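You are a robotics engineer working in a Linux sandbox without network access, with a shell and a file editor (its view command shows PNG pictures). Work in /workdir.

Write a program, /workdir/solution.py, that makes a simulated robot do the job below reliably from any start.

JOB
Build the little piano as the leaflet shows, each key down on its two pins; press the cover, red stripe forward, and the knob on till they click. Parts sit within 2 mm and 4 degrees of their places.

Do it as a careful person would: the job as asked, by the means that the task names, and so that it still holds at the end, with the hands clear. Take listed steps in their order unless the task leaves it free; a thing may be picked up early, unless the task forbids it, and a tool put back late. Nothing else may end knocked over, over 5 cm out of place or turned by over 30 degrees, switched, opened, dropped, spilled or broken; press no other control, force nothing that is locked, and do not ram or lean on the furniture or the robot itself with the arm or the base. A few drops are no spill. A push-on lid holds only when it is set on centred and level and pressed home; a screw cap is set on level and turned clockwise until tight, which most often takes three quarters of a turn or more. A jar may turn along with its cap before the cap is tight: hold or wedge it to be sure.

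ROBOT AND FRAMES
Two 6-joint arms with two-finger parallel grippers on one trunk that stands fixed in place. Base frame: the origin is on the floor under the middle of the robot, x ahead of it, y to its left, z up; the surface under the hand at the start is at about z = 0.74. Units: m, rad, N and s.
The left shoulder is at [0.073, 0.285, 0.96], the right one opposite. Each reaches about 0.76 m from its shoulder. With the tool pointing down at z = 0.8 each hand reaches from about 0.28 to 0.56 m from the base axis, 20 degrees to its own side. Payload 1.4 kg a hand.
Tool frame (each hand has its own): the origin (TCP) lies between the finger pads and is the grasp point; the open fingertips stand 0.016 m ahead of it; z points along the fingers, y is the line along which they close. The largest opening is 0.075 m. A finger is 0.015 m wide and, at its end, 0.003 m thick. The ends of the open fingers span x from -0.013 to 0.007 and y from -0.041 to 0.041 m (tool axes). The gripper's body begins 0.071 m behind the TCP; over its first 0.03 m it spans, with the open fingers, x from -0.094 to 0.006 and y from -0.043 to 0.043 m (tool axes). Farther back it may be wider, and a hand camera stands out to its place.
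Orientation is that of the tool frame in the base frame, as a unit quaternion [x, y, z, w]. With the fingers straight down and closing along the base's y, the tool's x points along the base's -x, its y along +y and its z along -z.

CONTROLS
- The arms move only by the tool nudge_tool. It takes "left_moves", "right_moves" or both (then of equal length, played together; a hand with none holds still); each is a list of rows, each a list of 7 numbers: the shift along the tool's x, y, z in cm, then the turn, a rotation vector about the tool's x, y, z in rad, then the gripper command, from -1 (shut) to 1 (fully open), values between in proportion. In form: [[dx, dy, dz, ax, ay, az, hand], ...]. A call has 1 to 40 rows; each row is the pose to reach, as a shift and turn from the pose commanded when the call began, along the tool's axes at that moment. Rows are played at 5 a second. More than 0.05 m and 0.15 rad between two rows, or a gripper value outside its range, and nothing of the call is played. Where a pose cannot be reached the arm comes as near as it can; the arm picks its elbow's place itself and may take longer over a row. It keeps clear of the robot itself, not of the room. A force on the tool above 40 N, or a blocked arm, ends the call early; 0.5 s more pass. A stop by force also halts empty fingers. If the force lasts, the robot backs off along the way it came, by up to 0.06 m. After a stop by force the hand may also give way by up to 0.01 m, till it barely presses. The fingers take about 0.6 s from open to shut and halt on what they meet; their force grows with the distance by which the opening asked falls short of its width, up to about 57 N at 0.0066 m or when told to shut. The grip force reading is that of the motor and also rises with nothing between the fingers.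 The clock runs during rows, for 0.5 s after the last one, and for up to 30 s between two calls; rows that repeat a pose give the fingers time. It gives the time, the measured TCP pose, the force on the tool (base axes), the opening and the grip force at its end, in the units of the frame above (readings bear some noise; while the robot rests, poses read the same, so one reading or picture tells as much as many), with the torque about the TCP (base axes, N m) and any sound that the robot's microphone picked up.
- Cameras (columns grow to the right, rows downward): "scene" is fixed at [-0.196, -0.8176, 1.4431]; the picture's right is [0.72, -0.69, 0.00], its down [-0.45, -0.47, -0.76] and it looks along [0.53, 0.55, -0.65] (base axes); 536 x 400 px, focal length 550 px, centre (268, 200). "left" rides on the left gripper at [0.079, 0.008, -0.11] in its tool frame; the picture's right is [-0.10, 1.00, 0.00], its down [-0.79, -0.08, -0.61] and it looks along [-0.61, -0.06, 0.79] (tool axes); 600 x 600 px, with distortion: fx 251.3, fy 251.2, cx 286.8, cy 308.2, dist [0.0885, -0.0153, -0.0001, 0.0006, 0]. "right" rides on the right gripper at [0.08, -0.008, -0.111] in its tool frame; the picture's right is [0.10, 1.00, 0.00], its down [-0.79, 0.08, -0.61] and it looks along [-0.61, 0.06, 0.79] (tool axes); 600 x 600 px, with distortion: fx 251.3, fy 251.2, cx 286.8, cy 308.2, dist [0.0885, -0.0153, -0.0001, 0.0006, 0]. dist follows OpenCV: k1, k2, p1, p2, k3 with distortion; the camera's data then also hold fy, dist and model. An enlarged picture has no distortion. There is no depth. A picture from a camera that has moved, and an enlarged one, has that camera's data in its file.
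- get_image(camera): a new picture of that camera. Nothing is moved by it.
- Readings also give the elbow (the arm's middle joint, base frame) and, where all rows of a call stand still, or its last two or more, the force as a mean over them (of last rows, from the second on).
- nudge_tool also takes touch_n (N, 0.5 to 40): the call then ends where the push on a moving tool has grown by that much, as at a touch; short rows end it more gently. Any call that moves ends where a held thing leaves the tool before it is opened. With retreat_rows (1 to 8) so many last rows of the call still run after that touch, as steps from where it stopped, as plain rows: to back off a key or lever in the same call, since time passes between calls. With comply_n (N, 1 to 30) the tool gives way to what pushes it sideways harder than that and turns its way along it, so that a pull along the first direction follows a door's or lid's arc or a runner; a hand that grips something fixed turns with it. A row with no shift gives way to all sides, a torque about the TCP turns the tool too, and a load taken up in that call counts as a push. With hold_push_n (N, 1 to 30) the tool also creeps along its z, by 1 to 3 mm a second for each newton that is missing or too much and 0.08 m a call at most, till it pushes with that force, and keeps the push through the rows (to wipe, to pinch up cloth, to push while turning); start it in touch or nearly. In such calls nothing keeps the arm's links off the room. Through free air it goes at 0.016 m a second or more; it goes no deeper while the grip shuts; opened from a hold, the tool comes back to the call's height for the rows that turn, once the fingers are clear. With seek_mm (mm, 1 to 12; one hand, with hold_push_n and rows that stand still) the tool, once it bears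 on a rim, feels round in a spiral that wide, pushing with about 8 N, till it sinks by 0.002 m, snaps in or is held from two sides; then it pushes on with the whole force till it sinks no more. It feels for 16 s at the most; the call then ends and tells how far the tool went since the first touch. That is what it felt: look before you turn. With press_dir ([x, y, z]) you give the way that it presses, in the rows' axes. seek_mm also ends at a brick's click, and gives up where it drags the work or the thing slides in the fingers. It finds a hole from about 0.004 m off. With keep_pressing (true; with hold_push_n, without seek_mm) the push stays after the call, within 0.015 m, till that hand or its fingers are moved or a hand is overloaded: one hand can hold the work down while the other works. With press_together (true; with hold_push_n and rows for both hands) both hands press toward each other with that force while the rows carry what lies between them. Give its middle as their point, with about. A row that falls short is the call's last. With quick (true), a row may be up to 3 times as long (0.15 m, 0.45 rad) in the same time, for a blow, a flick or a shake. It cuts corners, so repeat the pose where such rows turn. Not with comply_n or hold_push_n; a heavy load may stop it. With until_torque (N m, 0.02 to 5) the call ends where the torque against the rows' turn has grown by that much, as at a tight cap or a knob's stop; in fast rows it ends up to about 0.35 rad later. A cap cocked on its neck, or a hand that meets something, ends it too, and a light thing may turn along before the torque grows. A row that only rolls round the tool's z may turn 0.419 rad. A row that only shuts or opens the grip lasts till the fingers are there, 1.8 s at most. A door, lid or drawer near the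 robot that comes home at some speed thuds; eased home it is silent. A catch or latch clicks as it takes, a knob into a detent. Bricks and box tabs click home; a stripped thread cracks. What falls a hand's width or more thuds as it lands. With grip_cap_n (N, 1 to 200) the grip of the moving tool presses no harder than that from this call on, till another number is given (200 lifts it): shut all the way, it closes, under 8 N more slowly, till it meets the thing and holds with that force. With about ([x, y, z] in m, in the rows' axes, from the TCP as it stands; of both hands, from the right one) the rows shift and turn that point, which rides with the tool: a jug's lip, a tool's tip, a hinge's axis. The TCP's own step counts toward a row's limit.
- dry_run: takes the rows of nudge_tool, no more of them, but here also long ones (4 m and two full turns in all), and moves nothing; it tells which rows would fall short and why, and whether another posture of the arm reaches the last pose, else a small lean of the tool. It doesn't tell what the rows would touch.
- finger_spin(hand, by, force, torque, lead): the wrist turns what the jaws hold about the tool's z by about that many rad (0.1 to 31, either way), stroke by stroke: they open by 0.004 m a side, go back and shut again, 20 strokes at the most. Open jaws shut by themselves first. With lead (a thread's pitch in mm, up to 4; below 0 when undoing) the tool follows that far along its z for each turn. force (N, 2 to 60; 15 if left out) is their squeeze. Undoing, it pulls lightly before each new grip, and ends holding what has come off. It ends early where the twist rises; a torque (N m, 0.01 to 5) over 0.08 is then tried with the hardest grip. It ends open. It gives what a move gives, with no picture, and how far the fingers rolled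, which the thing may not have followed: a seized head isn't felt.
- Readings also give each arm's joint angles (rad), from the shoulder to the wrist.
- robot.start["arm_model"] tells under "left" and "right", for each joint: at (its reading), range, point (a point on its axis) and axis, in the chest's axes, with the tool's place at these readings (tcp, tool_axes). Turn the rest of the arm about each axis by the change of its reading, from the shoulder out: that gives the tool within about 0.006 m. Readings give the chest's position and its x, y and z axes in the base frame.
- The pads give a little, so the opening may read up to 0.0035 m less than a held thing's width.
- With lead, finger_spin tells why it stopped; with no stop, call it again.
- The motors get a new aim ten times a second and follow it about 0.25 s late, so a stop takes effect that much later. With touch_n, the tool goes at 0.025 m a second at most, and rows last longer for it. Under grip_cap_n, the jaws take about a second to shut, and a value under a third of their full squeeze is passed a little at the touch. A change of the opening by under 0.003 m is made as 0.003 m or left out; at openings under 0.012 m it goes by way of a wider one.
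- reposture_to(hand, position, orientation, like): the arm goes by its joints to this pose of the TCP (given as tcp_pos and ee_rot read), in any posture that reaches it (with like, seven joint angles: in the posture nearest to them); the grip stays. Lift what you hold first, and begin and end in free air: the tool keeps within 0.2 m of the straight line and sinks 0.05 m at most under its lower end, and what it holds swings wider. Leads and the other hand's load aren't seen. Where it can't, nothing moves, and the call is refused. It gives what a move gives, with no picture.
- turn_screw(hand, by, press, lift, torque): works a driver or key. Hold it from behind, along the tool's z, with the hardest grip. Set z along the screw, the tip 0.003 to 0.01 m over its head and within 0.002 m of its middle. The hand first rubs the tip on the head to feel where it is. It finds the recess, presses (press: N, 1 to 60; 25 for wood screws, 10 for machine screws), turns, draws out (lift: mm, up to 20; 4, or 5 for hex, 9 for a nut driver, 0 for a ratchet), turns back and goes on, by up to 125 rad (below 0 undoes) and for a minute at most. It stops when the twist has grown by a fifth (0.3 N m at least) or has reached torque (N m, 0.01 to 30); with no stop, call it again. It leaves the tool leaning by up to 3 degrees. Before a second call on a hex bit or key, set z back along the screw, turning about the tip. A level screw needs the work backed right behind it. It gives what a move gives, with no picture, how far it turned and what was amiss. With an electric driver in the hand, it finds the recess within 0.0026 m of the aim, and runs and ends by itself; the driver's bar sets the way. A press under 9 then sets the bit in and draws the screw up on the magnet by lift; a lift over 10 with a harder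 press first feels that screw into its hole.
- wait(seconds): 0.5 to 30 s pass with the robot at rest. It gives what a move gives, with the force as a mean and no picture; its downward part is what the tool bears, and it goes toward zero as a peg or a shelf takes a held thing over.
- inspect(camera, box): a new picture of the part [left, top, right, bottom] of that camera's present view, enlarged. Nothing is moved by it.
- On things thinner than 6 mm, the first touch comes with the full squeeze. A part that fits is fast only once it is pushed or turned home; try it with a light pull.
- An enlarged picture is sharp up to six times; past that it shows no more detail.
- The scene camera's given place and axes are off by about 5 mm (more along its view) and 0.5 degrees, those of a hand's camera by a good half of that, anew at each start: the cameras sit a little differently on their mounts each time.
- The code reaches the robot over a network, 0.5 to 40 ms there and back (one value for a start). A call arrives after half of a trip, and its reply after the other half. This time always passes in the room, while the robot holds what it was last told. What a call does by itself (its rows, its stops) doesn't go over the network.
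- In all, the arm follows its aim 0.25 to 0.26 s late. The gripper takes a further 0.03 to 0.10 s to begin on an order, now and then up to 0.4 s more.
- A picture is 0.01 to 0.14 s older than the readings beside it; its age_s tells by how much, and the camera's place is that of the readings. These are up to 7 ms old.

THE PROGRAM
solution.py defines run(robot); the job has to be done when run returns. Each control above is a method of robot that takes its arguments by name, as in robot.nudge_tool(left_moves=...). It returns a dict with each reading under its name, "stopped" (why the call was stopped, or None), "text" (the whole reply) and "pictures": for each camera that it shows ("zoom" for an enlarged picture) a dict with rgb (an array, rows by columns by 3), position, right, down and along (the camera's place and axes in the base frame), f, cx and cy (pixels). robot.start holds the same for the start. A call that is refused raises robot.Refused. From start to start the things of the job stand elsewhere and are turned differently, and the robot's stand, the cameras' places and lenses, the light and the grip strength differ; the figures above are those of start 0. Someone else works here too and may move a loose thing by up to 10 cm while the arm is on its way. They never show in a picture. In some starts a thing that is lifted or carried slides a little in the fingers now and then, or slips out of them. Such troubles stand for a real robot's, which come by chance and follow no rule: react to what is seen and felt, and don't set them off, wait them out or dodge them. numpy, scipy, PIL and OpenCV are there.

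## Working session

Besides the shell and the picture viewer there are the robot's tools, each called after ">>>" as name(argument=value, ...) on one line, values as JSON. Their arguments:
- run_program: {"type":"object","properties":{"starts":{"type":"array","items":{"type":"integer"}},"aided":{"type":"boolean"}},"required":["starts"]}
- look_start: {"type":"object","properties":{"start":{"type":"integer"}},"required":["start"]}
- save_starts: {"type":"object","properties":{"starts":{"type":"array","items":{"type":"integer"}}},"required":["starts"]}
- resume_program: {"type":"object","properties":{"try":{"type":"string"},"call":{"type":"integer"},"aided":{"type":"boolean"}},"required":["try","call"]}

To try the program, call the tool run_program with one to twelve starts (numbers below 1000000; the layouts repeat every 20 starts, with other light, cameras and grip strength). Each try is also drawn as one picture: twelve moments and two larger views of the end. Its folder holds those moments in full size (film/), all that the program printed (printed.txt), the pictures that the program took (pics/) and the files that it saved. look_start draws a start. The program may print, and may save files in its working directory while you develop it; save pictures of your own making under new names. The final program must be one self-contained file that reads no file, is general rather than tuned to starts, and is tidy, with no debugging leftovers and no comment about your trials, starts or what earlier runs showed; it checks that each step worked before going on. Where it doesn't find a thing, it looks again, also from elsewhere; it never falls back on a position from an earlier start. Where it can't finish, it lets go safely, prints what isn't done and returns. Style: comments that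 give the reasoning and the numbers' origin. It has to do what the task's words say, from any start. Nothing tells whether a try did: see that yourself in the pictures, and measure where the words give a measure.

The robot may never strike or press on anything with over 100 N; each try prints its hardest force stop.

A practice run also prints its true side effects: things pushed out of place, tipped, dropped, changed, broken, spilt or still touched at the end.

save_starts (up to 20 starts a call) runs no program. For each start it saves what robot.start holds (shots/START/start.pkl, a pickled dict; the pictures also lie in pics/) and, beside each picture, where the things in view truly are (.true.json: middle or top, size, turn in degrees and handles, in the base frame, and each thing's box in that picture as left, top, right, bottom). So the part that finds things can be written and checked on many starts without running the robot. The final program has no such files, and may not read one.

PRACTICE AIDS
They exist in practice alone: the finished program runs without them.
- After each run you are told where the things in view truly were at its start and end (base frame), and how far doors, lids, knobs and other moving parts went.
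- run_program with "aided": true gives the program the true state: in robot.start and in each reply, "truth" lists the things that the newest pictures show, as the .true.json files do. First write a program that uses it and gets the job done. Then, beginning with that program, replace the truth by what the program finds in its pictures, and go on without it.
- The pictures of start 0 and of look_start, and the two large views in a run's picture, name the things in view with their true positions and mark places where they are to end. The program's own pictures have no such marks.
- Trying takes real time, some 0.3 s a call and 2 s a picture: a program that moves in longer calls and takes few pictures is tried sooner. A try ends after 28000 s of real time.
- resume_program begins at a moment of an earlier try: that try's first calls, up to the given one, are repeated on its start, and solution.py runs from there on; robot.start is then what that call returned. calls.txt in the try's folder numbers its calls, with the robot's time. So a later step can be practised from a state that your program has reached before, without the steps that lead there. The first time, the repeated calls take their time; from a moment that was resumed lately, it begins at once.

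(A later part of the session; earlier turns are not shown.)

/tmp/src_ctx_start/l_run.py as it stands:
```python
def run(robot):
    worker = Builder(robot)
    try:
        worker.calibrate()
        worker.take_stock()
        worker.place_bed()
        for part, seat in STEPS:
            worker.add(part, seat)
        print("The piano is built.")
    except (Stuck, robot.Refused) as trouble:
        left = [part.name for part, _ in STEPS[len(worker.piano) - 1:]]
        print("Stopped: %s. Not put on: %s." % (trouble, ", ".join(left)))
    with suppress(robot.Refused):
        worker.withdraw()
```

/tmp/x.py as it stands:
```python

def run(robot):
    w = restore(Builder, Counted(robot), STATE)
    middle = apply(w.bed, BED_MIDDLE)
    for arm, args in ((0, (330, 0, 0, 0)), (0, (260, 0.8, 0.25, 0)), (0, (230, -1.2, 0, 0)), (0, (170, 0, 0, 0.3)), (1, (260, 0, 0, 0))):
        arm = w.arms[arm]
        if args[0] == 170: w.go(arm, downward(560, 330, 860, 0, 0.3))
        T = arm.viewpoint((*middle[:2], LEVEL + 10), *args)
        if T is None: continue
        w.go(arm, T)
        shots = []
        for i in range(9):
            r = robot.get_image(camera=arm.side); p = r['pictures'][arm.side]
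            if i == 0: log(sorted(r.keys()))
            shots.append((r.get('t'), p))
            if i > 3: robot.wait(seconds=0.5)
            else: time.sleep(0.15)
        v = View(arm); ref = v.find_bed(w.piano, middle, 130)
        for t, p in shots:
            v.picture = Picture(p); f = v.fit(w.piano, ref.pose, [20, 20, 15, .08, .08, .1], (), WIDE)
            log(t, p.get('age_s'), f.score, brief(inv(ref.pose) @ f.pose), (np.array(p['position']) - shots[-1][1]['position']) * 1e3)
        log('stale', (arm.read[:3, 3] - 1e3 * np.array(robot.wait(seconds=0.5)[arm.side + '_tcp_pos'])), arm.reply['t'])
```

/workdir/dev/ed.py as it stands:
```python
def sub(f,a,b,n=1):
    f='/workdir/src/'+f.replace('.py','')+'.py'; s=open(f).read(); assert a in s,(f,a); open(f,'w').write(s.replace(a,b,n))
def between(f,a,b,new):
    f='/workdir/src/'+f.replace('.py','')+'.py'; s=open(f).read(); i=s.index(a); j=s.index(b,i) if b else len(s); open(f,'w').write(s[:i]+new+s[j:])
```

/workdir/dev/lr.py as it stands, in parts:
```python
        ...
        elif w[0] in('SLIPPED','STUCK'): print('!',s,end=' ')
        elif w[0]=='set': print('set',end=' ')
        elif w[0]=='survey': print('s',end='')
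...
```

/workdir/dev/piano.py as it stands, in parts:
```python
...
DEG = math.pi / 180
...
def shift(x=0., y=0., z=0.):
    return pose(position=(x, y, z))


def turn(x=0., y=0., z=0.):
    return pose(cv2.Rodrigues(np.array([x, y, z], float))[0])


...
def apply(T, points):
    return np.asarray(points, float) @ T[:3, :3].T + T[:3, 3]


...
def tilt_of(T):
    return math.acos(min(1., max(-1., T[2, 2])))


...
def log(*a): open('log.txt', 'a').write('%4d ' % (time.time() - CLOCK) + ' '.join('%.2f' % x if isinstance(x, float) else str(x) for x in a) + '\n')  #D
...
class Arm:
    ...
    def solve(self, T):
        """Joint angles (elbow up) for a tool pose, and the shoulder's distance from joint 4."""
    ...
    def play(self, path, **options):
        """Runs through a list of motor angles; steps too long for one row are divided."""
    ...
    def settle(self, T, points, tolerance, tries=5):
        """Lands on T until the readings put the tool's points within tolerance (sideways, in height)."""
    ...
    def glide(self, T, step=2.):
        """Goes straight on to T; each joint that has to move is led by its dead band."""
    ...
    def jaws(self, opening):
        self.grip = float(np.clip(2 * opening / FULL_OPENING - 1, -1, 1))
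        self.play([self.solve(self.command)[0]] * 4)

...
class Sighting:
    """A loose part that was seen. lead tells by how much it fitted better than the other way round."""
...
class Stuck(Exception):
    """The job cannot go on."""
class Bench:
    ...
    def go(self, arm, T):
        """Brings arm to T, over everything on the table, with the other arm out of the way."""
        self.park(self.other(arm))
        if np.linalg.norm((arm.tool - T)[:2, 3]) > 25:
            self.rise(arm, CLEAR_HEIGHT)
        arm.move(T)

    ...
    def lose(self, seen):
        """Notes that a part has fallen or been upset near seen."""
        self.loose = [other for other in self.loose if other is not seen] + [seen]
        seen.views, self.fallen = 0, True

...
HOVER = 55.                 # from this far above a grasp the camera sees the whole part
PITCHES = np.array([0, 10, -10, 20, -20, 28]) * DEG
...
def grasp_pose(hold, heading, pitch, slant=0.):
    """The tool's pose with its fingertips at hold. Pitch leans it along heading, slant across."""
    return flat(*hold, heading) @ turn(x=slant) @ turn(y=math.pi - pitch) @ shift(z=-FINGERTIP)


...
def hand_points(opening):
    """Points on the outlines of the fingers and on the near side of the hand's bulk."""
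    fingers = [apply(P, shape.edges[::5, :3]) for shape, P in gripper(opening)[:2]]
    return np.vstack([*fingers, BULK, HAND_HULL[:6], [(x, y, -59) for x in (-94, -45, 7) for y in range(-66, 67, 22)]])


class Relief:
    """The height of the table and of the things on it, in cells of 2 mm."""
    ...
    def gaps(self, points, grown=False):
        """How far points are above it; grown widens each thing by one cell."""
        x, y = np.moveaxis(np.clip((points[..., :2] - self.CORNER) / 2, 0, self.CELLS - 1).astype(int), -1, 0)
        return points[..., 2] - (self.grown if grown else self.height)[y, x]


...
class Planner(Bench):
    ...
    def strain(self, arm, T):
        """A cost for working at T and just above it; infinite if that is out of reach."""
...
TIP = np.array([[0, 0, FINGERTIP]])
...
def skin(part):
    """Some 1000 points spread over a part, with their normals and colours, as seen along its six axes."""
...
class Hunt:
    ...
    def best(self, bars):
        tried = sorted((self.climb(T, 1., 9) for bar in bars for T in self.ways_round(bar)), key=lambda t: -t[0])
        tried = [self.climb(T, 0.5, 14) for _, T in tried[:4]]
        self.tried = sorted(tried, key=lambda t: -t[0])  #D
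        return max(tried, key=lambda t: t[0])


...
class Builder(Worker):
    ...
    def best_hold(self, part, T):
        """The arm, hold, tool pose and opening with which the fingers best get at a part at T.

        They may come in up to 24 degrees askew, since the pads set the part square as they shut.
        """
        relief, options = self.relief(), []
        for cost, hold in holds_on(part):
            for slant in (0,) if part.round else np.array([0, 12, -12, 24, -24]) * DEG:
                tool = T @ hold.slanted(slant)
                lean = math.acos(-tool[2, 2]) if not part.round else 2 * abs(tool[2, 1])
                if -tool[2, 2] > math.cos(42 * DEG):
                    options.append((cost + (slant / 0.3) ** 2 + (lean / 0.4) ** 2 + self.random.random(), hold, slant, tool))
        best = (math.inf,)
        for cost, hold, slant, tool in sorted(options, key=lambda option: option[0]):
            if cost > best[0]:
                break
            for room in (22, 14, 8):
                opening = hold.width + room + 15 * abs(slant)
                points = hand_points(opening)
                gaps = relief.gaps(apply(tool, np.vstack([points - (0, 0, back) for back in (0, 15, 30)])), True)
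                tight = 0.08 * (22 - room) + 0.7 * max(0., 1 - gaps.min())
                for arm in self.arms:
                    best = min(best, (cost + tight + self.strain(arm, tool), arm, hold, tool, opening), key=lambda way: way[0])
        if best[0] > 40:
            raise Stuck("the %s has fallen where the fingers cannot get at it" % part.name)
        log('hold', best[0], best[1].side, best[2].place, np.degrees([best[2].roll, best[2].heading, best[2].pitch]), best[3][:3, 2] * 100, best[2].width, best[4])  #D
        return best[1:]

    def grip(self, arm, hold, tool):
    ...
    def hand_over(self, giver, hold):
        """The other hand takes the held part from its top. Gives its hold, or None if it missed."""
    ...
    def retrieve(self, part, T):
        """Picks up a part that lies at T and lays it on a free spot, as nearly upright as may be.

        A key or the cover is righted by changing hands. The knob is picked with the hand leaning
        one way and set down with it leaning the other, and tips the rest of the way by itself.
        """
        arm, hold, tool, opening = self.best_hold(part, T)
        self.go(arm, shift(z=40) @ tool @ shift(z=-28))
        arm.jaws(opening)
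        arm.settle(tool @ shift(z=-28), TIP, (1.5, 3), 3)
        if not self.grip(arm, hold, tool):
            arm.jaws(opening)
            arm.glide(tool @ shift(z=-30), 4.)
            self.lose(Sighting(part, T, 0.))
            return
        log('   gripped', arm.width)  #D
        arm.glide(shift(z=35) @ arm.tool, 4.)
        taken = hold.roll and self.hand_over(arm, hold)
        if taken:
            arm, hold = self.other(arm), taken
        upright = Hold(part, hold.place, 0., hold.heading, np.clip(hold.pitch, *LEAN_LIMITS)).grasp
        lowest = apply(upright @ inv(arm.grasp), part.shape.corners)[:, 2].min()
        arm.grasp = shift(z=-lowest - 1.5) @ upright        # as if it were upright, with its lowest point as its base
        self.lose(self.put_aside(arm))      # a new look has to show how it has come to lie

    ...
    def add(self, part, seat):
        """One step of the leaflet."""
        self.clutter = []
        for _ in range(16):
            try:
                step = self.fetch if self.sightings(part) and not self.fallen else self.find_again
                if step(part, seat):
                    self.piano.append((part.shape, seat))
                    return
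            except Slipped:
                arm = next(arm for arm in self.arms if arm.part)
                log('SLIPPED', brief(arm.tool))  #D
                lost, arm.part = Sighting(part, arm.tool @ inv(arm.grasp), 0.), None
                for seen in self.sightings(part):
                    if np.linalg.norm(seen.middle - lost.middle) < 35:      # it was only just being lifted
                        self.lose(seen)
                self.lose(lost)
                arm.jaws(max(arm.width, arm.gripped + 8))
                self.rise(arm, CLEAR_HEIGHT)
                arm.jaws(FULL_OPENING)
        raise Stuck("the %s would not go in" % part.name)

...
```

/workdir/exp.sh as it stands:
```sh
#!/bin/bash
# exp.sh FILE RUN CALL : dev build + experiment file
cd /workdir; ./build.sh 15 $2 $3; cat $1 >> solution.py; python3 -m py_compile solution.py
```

```bash
cd /workdir/dev; python3 - <<'E'
from ed import *
sub('k_build','''        """The arm, hold, tool pose and opening with which the fingers best get at a part at T.
''','''        """The arm, hold, tool pose and opening with which the fingers best get at a part at T, or None.
''')
sub('k_build','''        best = (math.inf,)
''','''        best = (20., None)
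''')
sub('k_build','''                tight = 0.08 * (22 - room) + 0.7 * max(0., 1 - gaps.min())
''','''                tight = 0.08 * (22 - room) + max(0., 1 - gaps.min()) ** 2
''')
sub('k_build','''        if best[0] > 40:
            raise Stuck("the %s has fallen where the fingers cannot get at it" % part.name)
        log('hold', best[0], best[1].side, best[2].place, np.degrees([best[2].roll, best[2].heading, best[2].pitch]), best[3][:3, 2] * 100, best[2].width, best[4])  #D
        return best[1:]
''','''        if best[1]: log('hold', best[0], best[1].side, best[2].place, np.degrees([best[2].roll, best[2].heading, best[2].pitch]), best[3][:3, 2] * 100, best[2].width, best[4])  #D
        return best[1] and best[1:]

    def draw_out(self, part, T):
        """Slides a part at T toward free room, with the shut fingertips pressed on its top."""
        relief, points, hand = self.relief(), apply(T, skin(part)[0]), hand_points(0)
        top = apply(T, part.middle)
        top[2] -= Relief([(part.shape, T)]).gaps(top)
        around = np.vstack([points + (dx, dy, 0) for dx, dy in product((-18, 0, 18), repeat=2)])

        def hindrance(move):
            met = max(np.mean(relief.gaps(points + t * move) < -4) for t in np.linspace(0, 1, 8))
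            outside = max(0., self.near + 20 - (top + move)[0], (top + move)[0] - self.far)
            return (10 * met + np.mean(relief.gaps(around + move) < -4) + 0.02 * outside
                    + 0.0005 * np.linalg.norm(move) + 0.02 * self.random.random())

        def cost(way):
            poses = [way[1], shift(*move) @ way[1]]
            gap = min(relief.gaps(apply(P, hand), True).min() for P in poses)
            return sum(self.strain(way[0], P) for P in poses) + max(0., 3 - gap) + 3 * tilt_of(way[1] @ turn(y=math.pi))

        angles = np.arange(24) * 15 * DEG
        move = min((apply(turn(z=angle), (length, 0, 0)) for angle in angles for length in (30, 60, 110)), key=hindrance)
        arm, tool = way = min(product(self.arms, [grasp_pose(top, angle, pitch) for angle in angles for pitch in PITCHES]), key=cost)
        log('draw', top, move, hindrance(move), arm.side, cost(way))  #D
        if cost(way) > 30:
            raise Stuck("the %s has fallen where the fingers cannot get at it" % part.name)
        self.go(arm, shift(z=HOVER) @ tool)
        arm.jaws(0)
        arm.settle(shift(z=20) @ tool, TIP, (1.5, 3), 3)
        arm.glide(shift(z=-6) @ tool, 3.)
        log('   on top', (apply(arm.tool, TIP) - top)[0], arm.reply[arm.side + '_wrist_force'])  #D
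        arm.play([arm.solve(shift(*t * move) @ arm.command)[0] for t in np.linspace(0, 1, 25)])
        arm.glide(shift(z=30) @ arm.tool, 4.)
        self.lose(Sighting(part, shift(*move) @ T, 0.))
''')
sub('k_build','''        arm, hold, tool, opening = self.best_hold(part, T)
        self.go(''','''        way = self.best_hold(part, T)
        if not way:
            self.draw_out(part, T)
            return
        arm, hold, tool, opening = way
        self.go(''')
sub('k_build','''        taken = hold.roll and self.hand_over(arm, hold)''','''        taken = hold.roll and abs(arm.width - hold.width) < 4 and self.hand_over(arm, hold)''')
sub('k_build','range(16):','range(24):')
E
sed -i "s/elif w\[0\]=='set': print('set',end=' ')/elif w[0]=='set': print('set',end=' ')\n        elif w[0] in('draw','on'): print(s,end=' ')/" lr.py
cd ..; (cat dev/xe.py; echo "SEED=1; LAST=9") > /tmp/x.py; ./exp.sh /tmp/x.py 051_start35 437
```

```text
(no output)
```

>>> resume_program(try="051_start35", call=437, aided=true)

```text
start 35: the program ran to its end; ended at 2120 s after 534 calls; force stops 0; side effects: none; picture: runs/056_start35/film.png
truly, at the start (base frame, m): key bed middle [0.446, -0.057, 0.765], turned -89.0 degrees; c note key middle [0.37, 0.238, 0.752], turned -1.0 degrees; sharp key middle [0.465, -0.264, 0.758], turned -86.0 degrees; d note key middle [0.578, 0.238, 0.752], turned 1.0 degrees; sharp key middle [0.466, -0.31, 0.758], turned -89.0 degrees; e note key middle [0.318, 0.238, 0.752], turned 1.0 degrees; f note key middle [0.474, 0.238, 0.752], turned 2.0 degrees; sharp key middle [0.468, -0.356, 0.758], turned -88.0 degrees; g note key middle [0.422, 0.238, 0.752], turned 0.0 degrees; sharp key middle [0.469, -0.402,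 0.758], turned -90.0 degrees; a note key middle [0.526, 0.238, 0.752], turned -1.0 degrees; sharp key middle [0.47, -0.448, 0.758], turned -87.0 degrees; b note key middle [0.32, -0.34, 0.752], turned -179.0 degrees; top c note key middle [0.372, -0.338, 0.752], turned -177.0 degrees; key cover middle [0.58, -0.352, 0.754], turned -88.0 degrees; volume knob middle [0.448, 0.363, 0.753], turned -90.0 degrees
truly, at the end (base frame, m): key bed middle [0.391, -0.027, 0.765], turned -89.0 degrees; c note key middle [0.383, 0.038, 0.767], turned -89.0 degrees; sharp key middle [0.465, -0.264, 0.758], turned -86.0 degrees; d note key middle [0.383, 0.015, 0.767], turned -89.0 degrees; sharp key middle [0.466, -0.31, 0.758], turned -89.0 degrees; e note key middle [0.384, -0.009, 0.767], turned -89.0 degrees; f note key middle [0.384, -0.032, 0.767], turned -89.0 degrees; sharp key middle [0.468, -0.356, 0.758], turned -88.0 degrees; g note key middle [0.385, -0.056, 0.767], turned -89.0 degrees; sharp key middle [0.469, -0.402, 0.758], turned -90.0 degrees; a note key middle [0.385, -0.079, 0.767], turned -89.0 degrees; sharp key middle [0.346, -0.296, 0.758], turned 151.0 degrees; b note key middle [0.386, -0.103, 0.767], turned -89.0 degrees; top c note key middle [0.387, -0.126, 0.767], turned -89.0 degrees; key cover middle [0.58, -0.352, 0.754], turned -88.0 degrees; volume knob middle [0.449, 0.368, 0.753], turned -91.0 degrees
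the sharp would not go in
```

```bash
cd /workdir; python3 dev/lr.py 056 | cut -c1-2500
```

```text
== 056_start35
h0.41 h0.33 L 0.36 [415 -158 746] T (([428, -155, 746]), 90, 71.0) found (89, -138) | draw [415 -158 752] [7 -29 0 ] 0.03 right 0.00 on top [-0 -0 -1] [0, -0, 4] h0.40 L 0.43 [415 -158 746] T (([429, -156, 746]), 90, 90.0) found (85, -98) | draw [415 -158 752] [-0 -30 0] 0.02 right 0.00 on top [-0 -0 -1] [1, -0, 4] h0.41 L 0.43 [414 -158 746 ] T (([428, -155, 746]), 90, 90.0) found (87, -105) | draw [414 -158 752] [-0 -30 0] 0.02 right 0.00 on top [-0 -0 -1 ] [0, -0, 6] h0.41 L 0.42 [415 -158 745] T (([428, -155, 746]), 90, 90.0) found (90, -139) | draw [415 -158 751] [-7 -29 0 ] 0.02 right 0.00 on top [0 -0 -0] [1, -0, 5] h0.39 L 0.42 [415 -158 745] T (([428, -155, 746]), 90, 90.0) found (89, -136) | draw [415 -158 751] [15 -26 0] 0.03 right 0.00 on top [-1 -0 -1] [0, 0, 5] h0.43 L 0.45 [416 -159 746] T (([429, -156, 746]), 90, 90.0) found (82, -93) | draw [416 -159 752] [21 -21 0 ] 0.02 right 0.00 on top [-0 -1 -1] [0, 0, 5] h0.42 L 0.44 [417 -159 746 ] T (([431, -156, 746]), 90, 91.0) found (85, -97) | draw [417 -159 752] [15 -26 0] 0.03 right 0.00 on top [0 0 -1 ] [0, 0, 5] h0.48 L 0.49 [418 -160 747] T (([431, -158, 746]), 90, 101.0) found (75, -90) | draw [418 -160 753] [21 -21 0 ] 0.03 right 0.00 on top [-0 -0 -2] [0, -0, 4] h0.59 L 0.61 [427 -169 747] T (([441, -167, 746]), 90, 89.0) found (91, 159) | H 6.45 right [270 90 0] grip 26.20 meet 0.48 take 11.40 set h0.24 h0.31 L 0.33 [377 115 753] T (([365, 166, 758]), 0, 91.0) found (160, 90) | draw [377 115 768] [7 29 0 ] 0.02 left 0.00 on top [-1 -0 -6] [0, -0, 0] h0.27 L 0.28 [377 114 752] T (([365, 166, 758]), 0, 91.0) found (167, 91) | draw [377 114 766] [7 29 0 ] 0.03 left 0.00 on top [0 -0 -5] [0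, 0, -0] h0.27 L 0.28 [381 113 752] T (([365, 166, 758]), 0, 91.0) found (165, 91) | draw [381 113 766] [0 30 0] 0.03 left 0.00 on top [-0 0 -6] [0, 0, 1] h0.27 L 0.28 [378 114 752] T (([365, 167, 758]), 0, 91.0) found (165, 91) | draw [378 114 767] [7 29 0 ] 0.02 left 0.00 on top [-0 -0 -6] [1, 0, 1] h0.29 L 0.29 [378 113 753] T (([365, 167, 758]), 0, 91.0) found (166, 91) | draw [378 113 767] [15 26 0] 0.03 left 0.00 on top [-0 -0 -6 ] [1, -0, 0] h0.28 L 0.30 [374 113 754 ] T (([365, 167, 758]), 0, 91.0) found (166, 91) | draw [374 113 768] [-15 26 0] 0.02 left 0.00 on top [-0 0 -5] [0, 0, 0] h0.31 L 0.32 [381 114 756] T (([364, 169, 758]), 0, 91.0) found (22, 91) | draw [381 114 768] [21 21 0 ] 0.03 left 0.00 on top [-0 -0 -5] [0, 0, 0] h0.31 h0.36 L 0.36 [383 116 753] T (([364, 169, 758]), 0, 91.0) f
```

```bash
cd /workdir; wc -l src/*.py; cat src/k_build.py
```

```text
    79 src/a_geom.py
    35 src/b_pic.py
   288 src/c_fit.py
   125 src/d_things.py
   243 src/e_arm.py
   225 src/f_look.py
   201 src/g_bench.py
   206 src/h_plan.py
   473 src/i_work.py
   172 src/j_fallen.py
   271 src/k_build.py
    13 src/l_run.py
    22 src/y_dev.py
    19 src/z_run.py
  2372 total
# ----------------------------------------------------------------------------------------
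# Bringing a fallen part back, and the job as a whole
# ----------------------------------------------------------------------------------------

FOUND = 0.24                # share of a part's outline that nothing else explains; chance mostly gives less
ALL_SIDES = ((0, 0, 0), (0.9, 0.45, 0), (-0.9, -0.45, 0), (0, 0, 0.65), (1.5, 0, -0.5))    # roll, slant, lean
LEAN_LIMITS = -33 * DEG, 40 * DEG       # of pitch; beyond them the hand's body or camera nears the table
HANDS_APART = 45.           # along a part that both hands hold: a finger's reach along it, and some to spare


class Hold:
    """A grasp on any side of a part, at place along its length. Roll turns it about that; 0 is from above.

    The fingertips reach sink beyond the middle of the part's cross-section.
    """

    def __init__(self, part, place, roll, heading, pitch=0., sink=3.):
        self.part, self.place, self.roll, self.heading, self.pitch = part, place, roll, heading, pitch
        axis = part.long_axis
        corners = np.vstack([c for c, *_ in part.shape.solids if (c @ axis).min() - 10 < place < (c @ axis).max() + 10])
        middle = (corners.min(0) + corners.max(0)) / 2
        self.middle = shift(*middle + axis * (place - middle @ axis))
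        self.grasp = self.middle @ turn(*roll * axis) @ grasp_pose((0, 0, 0), heading, pitch) @ shift(z=sink)
        self.width = np.ptp(corners @ self.grasp[:3, 1])

    def slanted(self, angle):
        return self.middle @ turn(*angle * self.part.long_axis) @ inv(self.middle) @ self.grasp


def headings(part):
    ahead = math.atan2(part.long_axis[1], part.long_axis[0])
    return ahead + (np.arange(24) * 15 * DEG if part.round else np.array([0, math.pi]))


def holds_on(part):
    """All holds worth trying, each with a cost. The knob is held by its wall, from any direction."""
    if part.round:
        choices = product([0], [0], headings(part), np.arange(-175, 180, 10) * DEG, (3, 0))
    else:
        choices = product((0, -0.15, 0.15, -0.3, 0.3), np.arange(4) * 90 * DEG, headings(part), PITCHES, (3, 0, -4))
    for offset, roll, heading, pitch, sink in choices:
        place = (part.middle + offset * part.size) @ part.long_axis
        awry = 4 * abs(pitch) if part.round else (pitch / 0.3) ** 2 + 3 * (roll != 0)
        yield awry + (offset / 0.25) ** 2 + 0.4 * (3 - sink), Hold(part, place, roll, heading, pitch, sink)


class Builder(Worker):
    def locate(self, part, point):
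        """The pose of a part that lies any way up within 150 mm of point, or None."""
        for _ in range(3):
            views = [view for view in (self.look_at(point, 270., *angles) for angles in ALL_SIDES) if view]
            if len(views) < 2:
                return None
            hunt = Hunt(part, views, self.known, point)
            merit, T = hunt.best(hunt.bars(self.far + 40))
            log('hunt', part.name, len(views), point, merit, brief(T))  #D
            for view in views: keep('hunt', view, [view.picture], part.name, point, T, self.bed, len(self.piano), [(s.part.name, s.pose) for s in self.loose if s.views > 1])  #D
            if merit < FOUND / 2:
                return None
            point, before = apply(T, part.middle), point
            if np.linalg.norm(point[:2] - before[:2]) < 40:     # else it is seen better from elsewhere
                break
        hunt.align(T)
        merit, T = hunt.best([T])
        log('located', merit, apply(T, part.middle), T[2, :3] * 100, ['%.2f/%d' % (m, np.linalg.norm(untwist(inv(T) @ P)[3:]) / DEG) for m, P in hunt.tried])  #D
        if merit < FOUND:
            return None
        return hunt.hole_down(T) if part.round else T

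    def fell_home(self, part, seat, T):
        """Whether a part found at T is in its seat. Off its pins, it could not lie as low as it is felt to."""
        errors = hole_errors(part, inv(self.bed @ seat) @ T)
        if np.abs(errors).max() > 7 or tilt_of(T) > 20 * DEG:
            return False
        grasps = [grasp_on(part, backward, pitch) for pitch in PITCHES for backward in range(1 + (part is COVER))]
        arm, grasp = min(product(self.arms, grasps), key=lambda way: self.strain(way[0], self.bed @ seat @ way[1]))
        force, slack = (PRESS + 2, 1.5) if part in PUSH_FITS else (0., 2.5)
        return all(abs(self.feel(arm, part, seat, grasp, point, force)) < slack for point in 0.7 * part.holes)

    def lies_free(self, part, T):
        """Whether a part at T is upright on the floor, with room for the fingers all round."""
        around = np.vstack([part.outline + (dx, dy, 6) for dx, dy in product((-15, 0, 15), repeat=2)])
        return tilt_of(T) < 15 * DEG and T[2, 3] < LEVEL + 5 and self.relief().gaps(apply(T, around) + (0, 0, 6)).min() > 0

    def best_hold(self, part, T):
        """The arm, hold, tool pose and opening with which the fingers best get at a part at T, or None.

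        They may come in up to 24 degrees askew, since the pads set the part square as they shut.
        """
        relief, options = self.relief(), []
        for cost, hold in holds_on(part):
            for slant in (0,) if part.round else np.array([0, 12, -12, 24, -24]) * DEG:
                tool = T @ hold.slanted(slant)
                lean = math.acos(-tool[2, 2]) if not part.round else 2 * abs(tool[2, 1])
                if -tool[2, 2] > math.cos(42 * DEG):
                    options.append((cost + (slant / 0.3) ** 2 + (lean / 0.4) ** 2 + self.random.random(), hold, slant, tool))
        best = (20., None)
        for cost, hold, slant, tool in sorted(options, key=lambda option: option[0]):
            if cost > best[0]:
                break
            for room in (22, 14, 8):
                opening = hold.width + room + 15 * abs(slant)
                points = hand_points(opening)
                gaps = relief.gaps(apply(tool, np.vstack([points - (0, 0, back) for back in (0, 15, 30)])), True)
                tight = 0.08 * (22 - room) + max(0., 1 - gaps.min()) ** 2
                for arm in self.arms:
                    best = min(best, (cost + tight + self.strain(arm, tool), arm, hold, tool, opening), key=lambda way: way[0])
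        if best[1]: log('hold', best[0], best[1].side, best[2].place, np.degrees([best[2].roll, best[2].heading, best[2].pitch]), best[3][:3, 2] * 100, best[2].width, best[4])  #D
        return best[1] and best[1:]

    def draw_out(self, part, T):
        """Slides a part at T toward free room, with the shut fingertips pressed on its top."""
        relief, points, hand = self.relief(), apply(T, skin(part)[0]), hand_points(0)
        top = apply(T, part.middle)
        top[2] -= Relief([(part.shape, T)]).gaps(top)
        around = np.vstack([points + (dx, dy, 0) for dx, dy in product((-18, 0, 18), repeat=2)])

        def hindrance(move):
            met = max(np.mean(relief.gaps(points + t * move) < -4) for t in np.linspace(0, 1, 8))
            outside = max(0., self.near + 20 - (top + move)[0], (top + move)[0] - self.far)
            return (10 * met + np.mean(relief.gaps(around + move) < -4) + 0.02 * outside
                    + 0.0005 * np.linalg.norm(move) + 0.02 * self.random.random())

        def cost(way):
            poses = [way[1], shift(*move) @ way[1]]
            gap = min(relief.gaps(apply(P, hand), True).min() for P in poses)
            return sum(self.strain(way[0], P) for P in poses) + max(0., 3 - gap) + 3 * tilt_of(way[1] @ turn(y=math.pi))

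        angles = np.arange(24) * 15 * DEG
        move = min((apply(turn(z=angle), (length, 0, 0)) for angle in angles for length in (30, 60, 110)), key=hindrance)
        arm, tool = way = min(product(self.arms, [grasp_pose(top, angle, pitch) for angle in angles for pitch in PITCHES]), key=cost)
        log('draw', top, move, hindrance(move), arm.side, cost(way))  #D
        if cost(way) > 30:
            raise Stuck("the %s has fallen where the fingers cannot get at it" % part.name)
        self.go(arm, shift(z=HOVER) @ tool)
        arm.jaws(0)
        arm.settle(shift(z=20) @ tool, TIP, (1.5, 3), 3)
        arm.glide(shift(z=-6) @ tool, 3.)
        log('   on top', (apply(arm.tool, TIP) - top)[0], arm.reply[arm.side + '_wrist_force'])  #D
        arm.play([arm.solve(shift(*t * move) @ arm.command)[0] for t in np.linspace(0, 1, 25)])
        arm.glide(shift(z=30) @ arm.tool, 4.)
        self.lose(Sighting(part, shift(*move) @ T, 0.))

    def grip(self, arm, hold, tool):
        """Moves in along the fingers to the pose tool and shuts them. False if they meet nothing."""
        arm.glide(tool, 3.)
        log('   at hold', brief(inv(tool) @ arm.tool), arm.halted)  #D
        off = (inv(tool) @ arm.tool)[:3, 3] * (1, 0, 1)
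        arm.jaws(hold.width + 1)        # sets the part square before the pads press hard
        return arm.take(hold.part, hold.grasp @ shift(*off))

    def best_meeting(self, giver, hold):
        """A pose between the arms for the held part, and a hold from its top for the other hand there."""
        taker, part = self.other(giver), hold.part
        place = hold.place + math.copysign(HANDS_APART, part.middle @ part.long_axis - hold.place)
        holds, best = [Hold(part, place, 0., heading) for heading in headings(part)], (0.25, None, None)
        for rotation, z in product(Rotation.random(4000, self.random).as_matrix(), (950, 1020)):
            T = pose(rotation, (330, 0, z)) @ inv(hold.middle)
            given = T @ giver.grasp
            if given[2, 2] > 0.2 or giver.margin(given) < best[0]:
                continue
            for other in holds:
                taken = T @ other.grasp
                apart = (taken - given)[1, 2] * np.sign(giver.base[1])      # each wrist stays on its own side
                room = min(giver.margin(given), taker.margin(taken), taker.margin(taken @ shift(z=-60)), apart - 0.7)
                if room > best[0] and taken[2, 2] < 0.2:
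                    best = room, T, other
        log('meeting', best[0], best[1] is not None and [(best[1] @ G)[:3, 2] * 100 for G in (giver.grasp, best[2].grasp)])  #D
        return best[1:]

    def hand_over(self, giver, hold):
        """The other hand takes the held part from its top. Gives its hold, or None if it missed."""
        taker, (T, new) = self.other(giver), self.best_meeting(giver, hold)
        if T is None:
            return None
        self.park(taker)
        self.rise(giver, CLEAR_HEIGHT + 70)
        giver.move(T @ giver.grasp)
        taker.jaws(new.width + 26)
        tool = giver.tool @ inv(giver.grasp) @ new.grasp
        taker.move(tool @ shift(z=-110))
        taker.move(tool @ shift(z=-40), 15.)
        keep('meet', View(taker), [taker.picture()], hold.part.name, giver.tool @ inv(giver.grasp))  #D
        leaver = giver if self.grip(taker, new, tool) else taker
        log('   taken', taker.width, giver.reply[giver.side + '_wrist_force'], taker.reply[taker.side + '_wrist_force'])  #D
        leaver.part = None
        leaver.jaws(55)
        leaver.glide(leaver.tool @ shift(z=-60), 5.)
        self.park(leaver)
        return new if leaver is giver else None

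    def retrieve(self, part, T):
        """Picks up a part that lies at T and lays it on a free spot, as nearly upright as may be.

        A key or the cover is righted by changing hands. The knob is picked with the hand leaning
        one way and set down with it leaning the other, and tips the rest of the way by itself.
        """
        way = self.best_hold(part, T)
        if not way:
            self.draw_out(part, T)
            return
        arm, hold, tool, opening = way
        self.go(arm, shift(z=40) @ tool @ shift(z=-28))
        arm.jaws(opening)
        arm.settle(tool @ shift(z=-28), TIP, (1.5, 3), 3)
        if not self.grip(arm, hold, tool):
            arm.jaws(opening)
            arm.glide(tool @ shift(z=-30), 4.)
            self.lose(Sighting(part, T, 0.))
            return
        log('   gripped', arm.width)  #D
        arm.glide(shift(z=35) @ arm.tool, 4.)
        taken = hold.roll and abs(arm.width - hold.width) < 4 and self.hand_over(arm, hold)
        if taken:
            arm, hold = self.other(arm), taken
        upright = Hold(part, hold.place, 0., hold.heading, np.clip(hold.pitch, *LEAN_LIMITS)).grasp
        lowest = apply(upright @ inv(arm.grasp), part.shape.corners)[:, 2].min()
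        arm.grasp = shift(z=-lowest - 1.5) @ upright        # as if it were upright, with its lowest point as its base
        self.lose(self.put_aside(arm))      # a new look has to show how it has come to lie

    def find_again(self, part, seat):
        """Seeks a part that is not where it was, and makes it fit to be picked. True if it is in its seat."""
        wanted = [part] * (len(self.sightings(part)) + 1)
        places = [seen.middle[:2] for seen in self.loose[::-1] if seen.part is part and seen.views < 2][:3]
        fallen, self.fallen = self.fallen, False
        for points in (places, self.table):
            if not (fallen and points is places) and self.seek(wanted, points):
                return False
            T = next((T for T in (self.locate(part, point) for point in points) if T is not None), None)
            if T is None:
                continue
            if self.fell_home(part, seat, T):
                return True
            if not (self.lies_free(part, T) and self.seek(wanted, [apply(T, part.middle)[:2]])):
                self.retrieve(part, T)
            return False
        raise Stuck("the %s is not to be found" % part.name)

    def add(self, part, seat):
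        """One step of the leaflet."""
        self.clutter = []
        for _ in range(24):
            try:
                step = self.fetch if self.sightings(part) and not self.fallen else self.find_again
                if step(part, seat):
                    self.piano.append((part.shape, seat))
                    return
            except Slipped:
                arm = next(arm for arm in self.arms if arm.part)
                log('SLIPPED', brief(arm.tool))  #D
                lost, arm.part = Sighting(part, arm.tool @ inv(arm.grasp), 0.), None
                for seen in self.sightings(part):
                    if np.linalg.norm(seen.middle - lost.middle) < 35:      # it was only just being lifted
                        self.lose(seen)
                self.lose(lost)
                arm.jaws(max(arm.width, arm.gripped + 8))
                self.rise(arm, CLEAR_HEIGHT)
                arm.jaws(FULL_OPENING)
        raise Stuck("the %s would not go in" % part.name)

    def withdraw(self):
        """Lays down whatever is still held, and takes both hands away from the work."""
        for arm in self.arms:
            if arm.part:
                with suppress(Stuck, Slipped):
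                    self.put_aside(arm)
                arm.part = None
            arm.jaws(max(arm.width, 30))
            self.park(arm)
```

```bash
cd /workdir; cat src/j_fallen.py; cat src/l_run.py; cat build.sh exp.sh
```

```text
# ----------------------------------------------------------------------------------------
# Finding a part that has fallen and may lie any way up, on anything
# ----------------------------------------------------------------------------------------

def unlikeness(tones, paint):
    """0 for tones that a paint can show, from deep shade to a lamp's glare, and 1 for quite other ones."""
    colour, side = divmod(int(paint), 2)
    shades, glares = ((0.25, 1.3), (0.2, 1.)), (-15, 0, 15, 35) + (60, 100) * (colour == BOARD)
    if colour in (GLOSS, CAP, BLACK):
        shades, glares = ((0.3, 3.), (0.2, 2.)), (0,)
    elif colour == WHITE:
        shades, glares = ((0.45, 1.2), (0.18, 0.75)), (0,)
    shown = tone(np.maximum([shade * COLOURS[colour] + glare for shade in np.geomspace(*shades[side], 20)
                             for glare in glares], 0))
    hues = 0.14 if colour in (GLOSS, CAP) else 0.11 + 0.25 * np.linalg.norm(shown[:, 1:], axis=1).mean()
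    tolerance = np.array([0.35, hues, hues])
    return np.minimum(cKDTree(shown / tolerance).query(tones / tolerance, distance_upper_bound=1)[0], 1) ** 2


def unlike_floor(tones, floor, reach):
    """The same for the floor, which is whatever a quarter of the floor pixels at reach around look like."""
    padded = np.pad(np.where(floor[..., None], tones, 9), ((reach, reach), (reach, reach), (0, 0)), constant_values=9)
    costs = []
    for angle in np.arange(16) * math.pi / 8:
        x, y = round(reach * (1 + math.cos(angle))), round(reach * (1 + math.sin(angle)))
        step = tones - padded[y:y + len(tones), x:x + len(tones)]
        step[..., 0] -= np.clip(step[..., 0], -0.4, 0.15)       # shadows
        costs.append(((step / (0.35, 0.14, 0.14)) ** 2).sum(2))
    return np.minimum(np.sort(costs, axis=0)[3], 1)


class Evidence:
    """By how much each of a part's paints explains a view better than the known things do."""

    CELLS, SPAN = 380, 1.1          # a grid over the picture, and the tangent of half its angle

    def __init__(self, view, part, known):
        self.camera, ticks = view.camera, np.linspace(-self.SPAN, self.SPAN, self.CELLS)
        rays = np.stack(np.meshgrid(ticks, ticks, [1.]), -1)[:, :, 0]
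        depth, paint = (a.reshape(rays.shape[:2]) for a in cast(view.blockers(known), rays.reshape(-1, 3)))
        pixels = view.picture.pixels(rays)
        tones, inside = tone(view.picture.colours(pixels)), view.picture.inside(pixels, 2)
        tones[..., 1:] -= np.median(tones[inside & (paint // 2 == GRIPPER)], axis=0)[1:]       # the fingers are grey
        self.depth = depth * (inside & (paint // 2 != GRIPPER))
        expected = unlike_floor(tones, inside & (paint == 2 * FLOOR), round(10 + 1.2 * np.sort(part.size)[1]))
        for p in np.unique(paint[paint != 2 * FLOOR]):
            expected[paint == p] = unlikeness(tones[paint == p], p)
        self.gains = np.zeros((2 * len(COLOURS), *paint.shape), np.float32)
        colours = list(dict.fromkeys(solid[3][0] // 2 for solid in part.shape.solids))
        for colour, side in product(colours, (0, 1)):
            gain = expected - unlikeness(tones, 2 * colour + side)
            if colour == STRIPE or colour >= NOTE:      # small, but it tells which way is up
                gain += 2 * (gain - self.gains[2 * colours[0] + side])
            self.gains[2 * colour + side] = gain

    def at(self, points, paints, slack):
        """The gains at points that lie no more than slack behind the known things."""
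        points = apply(inv(self.camera), points)
        cells = (points[..., :2] / np.maximum(points[..., 2:], 1) / self.SPAN + 1) * (self.CELLS - 1) / 2
        x, y = np.moveaxis(np.clip(cells + 0.5, 0, self.CELLS - 1).astype(int), -1, 0)
        return self.gains[paints, y, x] * (points[..., 2] < self.depth[y, x] + slack)


def skin(part):
    """Some 1000 points spread over a part, with their normals and colours, as seen along its six axes."""
    step, rows = math.sqrt(part.size @ np.roll(part.size, 1) / 600), []
    for x, y in ((0, 0), (180, 0), (90, 0), (-90, 0), (0, 90), (0, -90)):
        T = shift(z=5000) @ turn(x * DEG, y * DEG) @ shift(*-part.middle)
        ticks = [((np.arange(n) + 0.5) / n - 0.5) * size for size in np.abs(T[:2, :3]) @ part.size
                 for n in [round(size / step)]]
        grid = np.stack(np.meshgrid(*ticks, [5000.]), -1).reshape(-1, 3)
        depth, paint = cast([(part.shape, T)], grid)
        points = apply(inv(T), grid * depth[:, None] / 5000)
        rows.append(np.c_[points, np.tile(-T[2, :3], (len(grid), 1)), paint // 2][paint > 1])
    rows = np.vstack(rows)
    if part.round:      # its wall is met by two of the six looks, which share the weight
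        wall = np.abs(rows[:, 5]) < 0.5
        rows[wall, 3:5] = rows[wall, :2] / np.abs(rows[wall, :2]).sum(1, keepdims=True)
    return rows[:, :3], rows[:, 3:6], rows[:, 6].astype(int)


class Hunt:
    """The search for a part's pose in several views of point."""

    def __init__(self, part, views, known, point):
        self.part, self.views, self.point, self.relief = part, views, point, Relief(known)
        self.evidence = [Evidence(view, part, known) for view in views]
        self.points, self.normals, self.colours = skin(part)
        self.random = np.random.default_rng(0)
        self.axis = np.eye(3)[2] if part.round else part.long_axis

    def gains(self, evidence, poses):
        """For each pose, the mean gain over the part's outline in one view."""
        turns = poses[:, :3, :3].transpose(0, 2, 1)
        points, normals = self.points @ turns + poses[:, None, :3, 3], self.normals @ turns
        facing = np.maximum(normals @ unit(evidence.camera[:3, 3] - points.mean(1))[..., None], 0)[..., 0]
        gains = evidence.at(points, 2 * self.colours + (normals[..., 2] < 0.5), 3)
        return (facing * gains).sum(1) / (len(self.points) / 4)

    def merit(self, poses):
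        """The gain in all views, less a cost for floating above the known things or being sunk in them."""
        gaps = self.relief.gaps(self.points @ poses[:, :3, :3].transpose(0, 2, 1) + poses[:, None, :3, 3])
        floating, sunk = np.maximum(np.quantile(gaps, 0.1, axis=1) - 4, 0), np.maximum(-gaps - 1, 0).mean(1)
        return np.mean([self.gains(e, poses) for e in self.evidence], axis=0) - 0.005 * floating - 0.1 * sunk

    def align(self, T):
        """Takes out the few millimetres by which the views disagree on a part at T."""
        for evidence in self.evidence:
            moves = np.array([shift(*evidence.camera[:3, :2] @ xy) for xy in product(np.arange(-3, 3.1, 0.5), repeat=2)])
            merits = self.gains(evidence, moves @ T) - 0.002 * (moves[:, :3, 3] ** 2).sum(1)
            evidence.camera = inv(moves[merits.argmax()]) @ evidence.camera

    def hole_down(self, T):
        """The knob's pose T or its reverse: its underside has a hole, its top is plain."""
        other, merit = T @ shift(*2 * KNOB.middle) @ turn(x=math.pi), 0.
        for view, evidence in zip(self.views, self.evidence):
            for sign, P in ((1, T), (-1, other)):
                facing = unit(P[:3, 3] - view.camera[:3, 3]) @ P[:3, 2]
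                if facing > 0.3:
                    merit += sign * facing * (view.hole_darkness(view.picture, view.camera @ inv(evidence.camera) @ P, 1.4) - 0.07)
                    log('   hole', sign, facing, view.hole_darkness(view.picture, view.camera @ inv(evidence.camera) @ P, 1.4))  #D
        return T if merit >= 0 else other

    def climb(self, T, scale, rounds):
        """Improves T by trying random moves and keeping the mean of the best. Gives (merit, pose)."""
        spread = scale * np.r_[3 + 5 * self.axis, (0.3, 0.3, 0.01) if self.part.round else 0.05 + 0.3 * self.axis]
        centre = shift(*self.part.middle)
        for _ in range(rounds):
            moves = self.random.normal(size=(60, 6)) * spread
            best = moves[np.argsort(self.merit(T @ centre @ [twist(move) for move in moves] @ inv(centre)))[-10:]]
            T, spread = T @ centre @ twist(best.mean(0)) @ inv(centre), (spread + best.std(0)) / 2
        return self.merit(T[None])[0], T

    def ways_round(self, T):
        """The poses in which the part fills about the same room as at T."""
        if self.part.round:
            middle = shift(*apply(T, self.part.middle))
            turns = [middle @ turn(z=a) @ turn(y=90 * DEG) for a in np.arange(4) * 45 * DEG] + [middle]
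        else:
            turns = [T @ shift(*self.part.middle) @ turn(z=end) @ turn(*roll * self.axis)
                     for end in (0, math.pi) for roll in np.arange(4) * 90 * DEG]
        return [P @ shift(*-self.part.middle) for P in turns]

    def bars(self, far):
        """Rough poses: along the two lines, no farther out than far, that have the part's colour best."""
        paint = 2 * np.bincount(self.colours).argmax()

        def gain(points):
            gains = [np.maximum(e.at(points, paint, -4), e.at(points, paint + 1, -4)) for e in self.evidence]
            return np.mean(gains, axis=0) * (points[..., 2] > TABLE)

        ticks, count = np.arange(-150, 150, 4.), 6000
        grid = np.stack(np.meshgrid(ticks, ticks, np.arange(5, 80, 4.)), -1).reshape(-1, 3) + (*self.point[:2], TABLE)
        grid = grid[grid[:, 0] < far]
        seeds = self.random.choice(grid[np.argsort(gain(grid))[-600:]], count)
        angles = self.random.uniform(0, math.pi, count), self.random.normal(0, 0.12, count)
        turns = Rotation.from_euler("ZY", np.transpose(angles)).as_matrix()
        along = turns[:, :, 0] * self.part.size.max()
        middles = seeds + along * self.random.uniform(-0.45, 0.45, (count, 1))
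        scores = gain(middles[:, None] + along[:, None] * np.linspace(-0.47, 0.47, 20)[:, None]).mean(1)
        first = scores.argmax()
        apart = np.linalg.norm(np.cross(middles - middles[first], turns[first, :, 0]), axis=1) > 15
        along_x = turn(z=-math.atan2(self.axis[1], self.axis[0])) @ shift(*-self.part.middle)
        return [pose(turns[i], middles[i]) @ along_x for i in (first, np.where(apart, scores, -1).argmax())]

    def best(self, bars):
        tried = sorted((self.climb(T, 1., 9) for bar in bars for T in self.ways_round(bar)), key=lambda t: -t[0])
        tried = [self.climb(T, 0.5, 14) for _, T in tried[:4]]
        self.tried = sorted(tried, key=lambda t: -t[0])  #D
        return max(tried, key=lambda t: t[0])


def run(robot):
    worker = Builder(robot)
    try:
        worker.calibrate()
        worker.take_stock()
        for part, seat in STEPS:
            worker.add(part, seat)
        print("The piano is built.")
    except (Stuck, robot.Refused) as trouble:
        left = [part.name for part, _ in STEPS[len(worker.piano) - 1:]]
        print("Stopped: %s. Not put on: %s." % (trouble, ", ".join(left)))
    with suppress(robot.Refused):
        worker.withdraw()
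#!/bin/bash
# build.sh [LAST [RUN CALL]]
cd /workdir; cat src/*.py > dev/piano.py; cp dev/piano.py solution.py
[ -n "$1" ] && echo "LAST = $1" >> solution.py
[ -n "$2" ] && python3 -c "import glob;print('STATE =',open(glob.glob('runs/$2*/state_$3.pkl')[0],'rb').read())" >> solution.py
python3 -m py_compile solution.py
#!/bin/bash
# exp.sh FILE RUN CALL : dev build + experiment file
cd /workdir; ./build.sh 15 $2 $3; cat $1 >> solution.py; python3 -m py_compile solution.py
```

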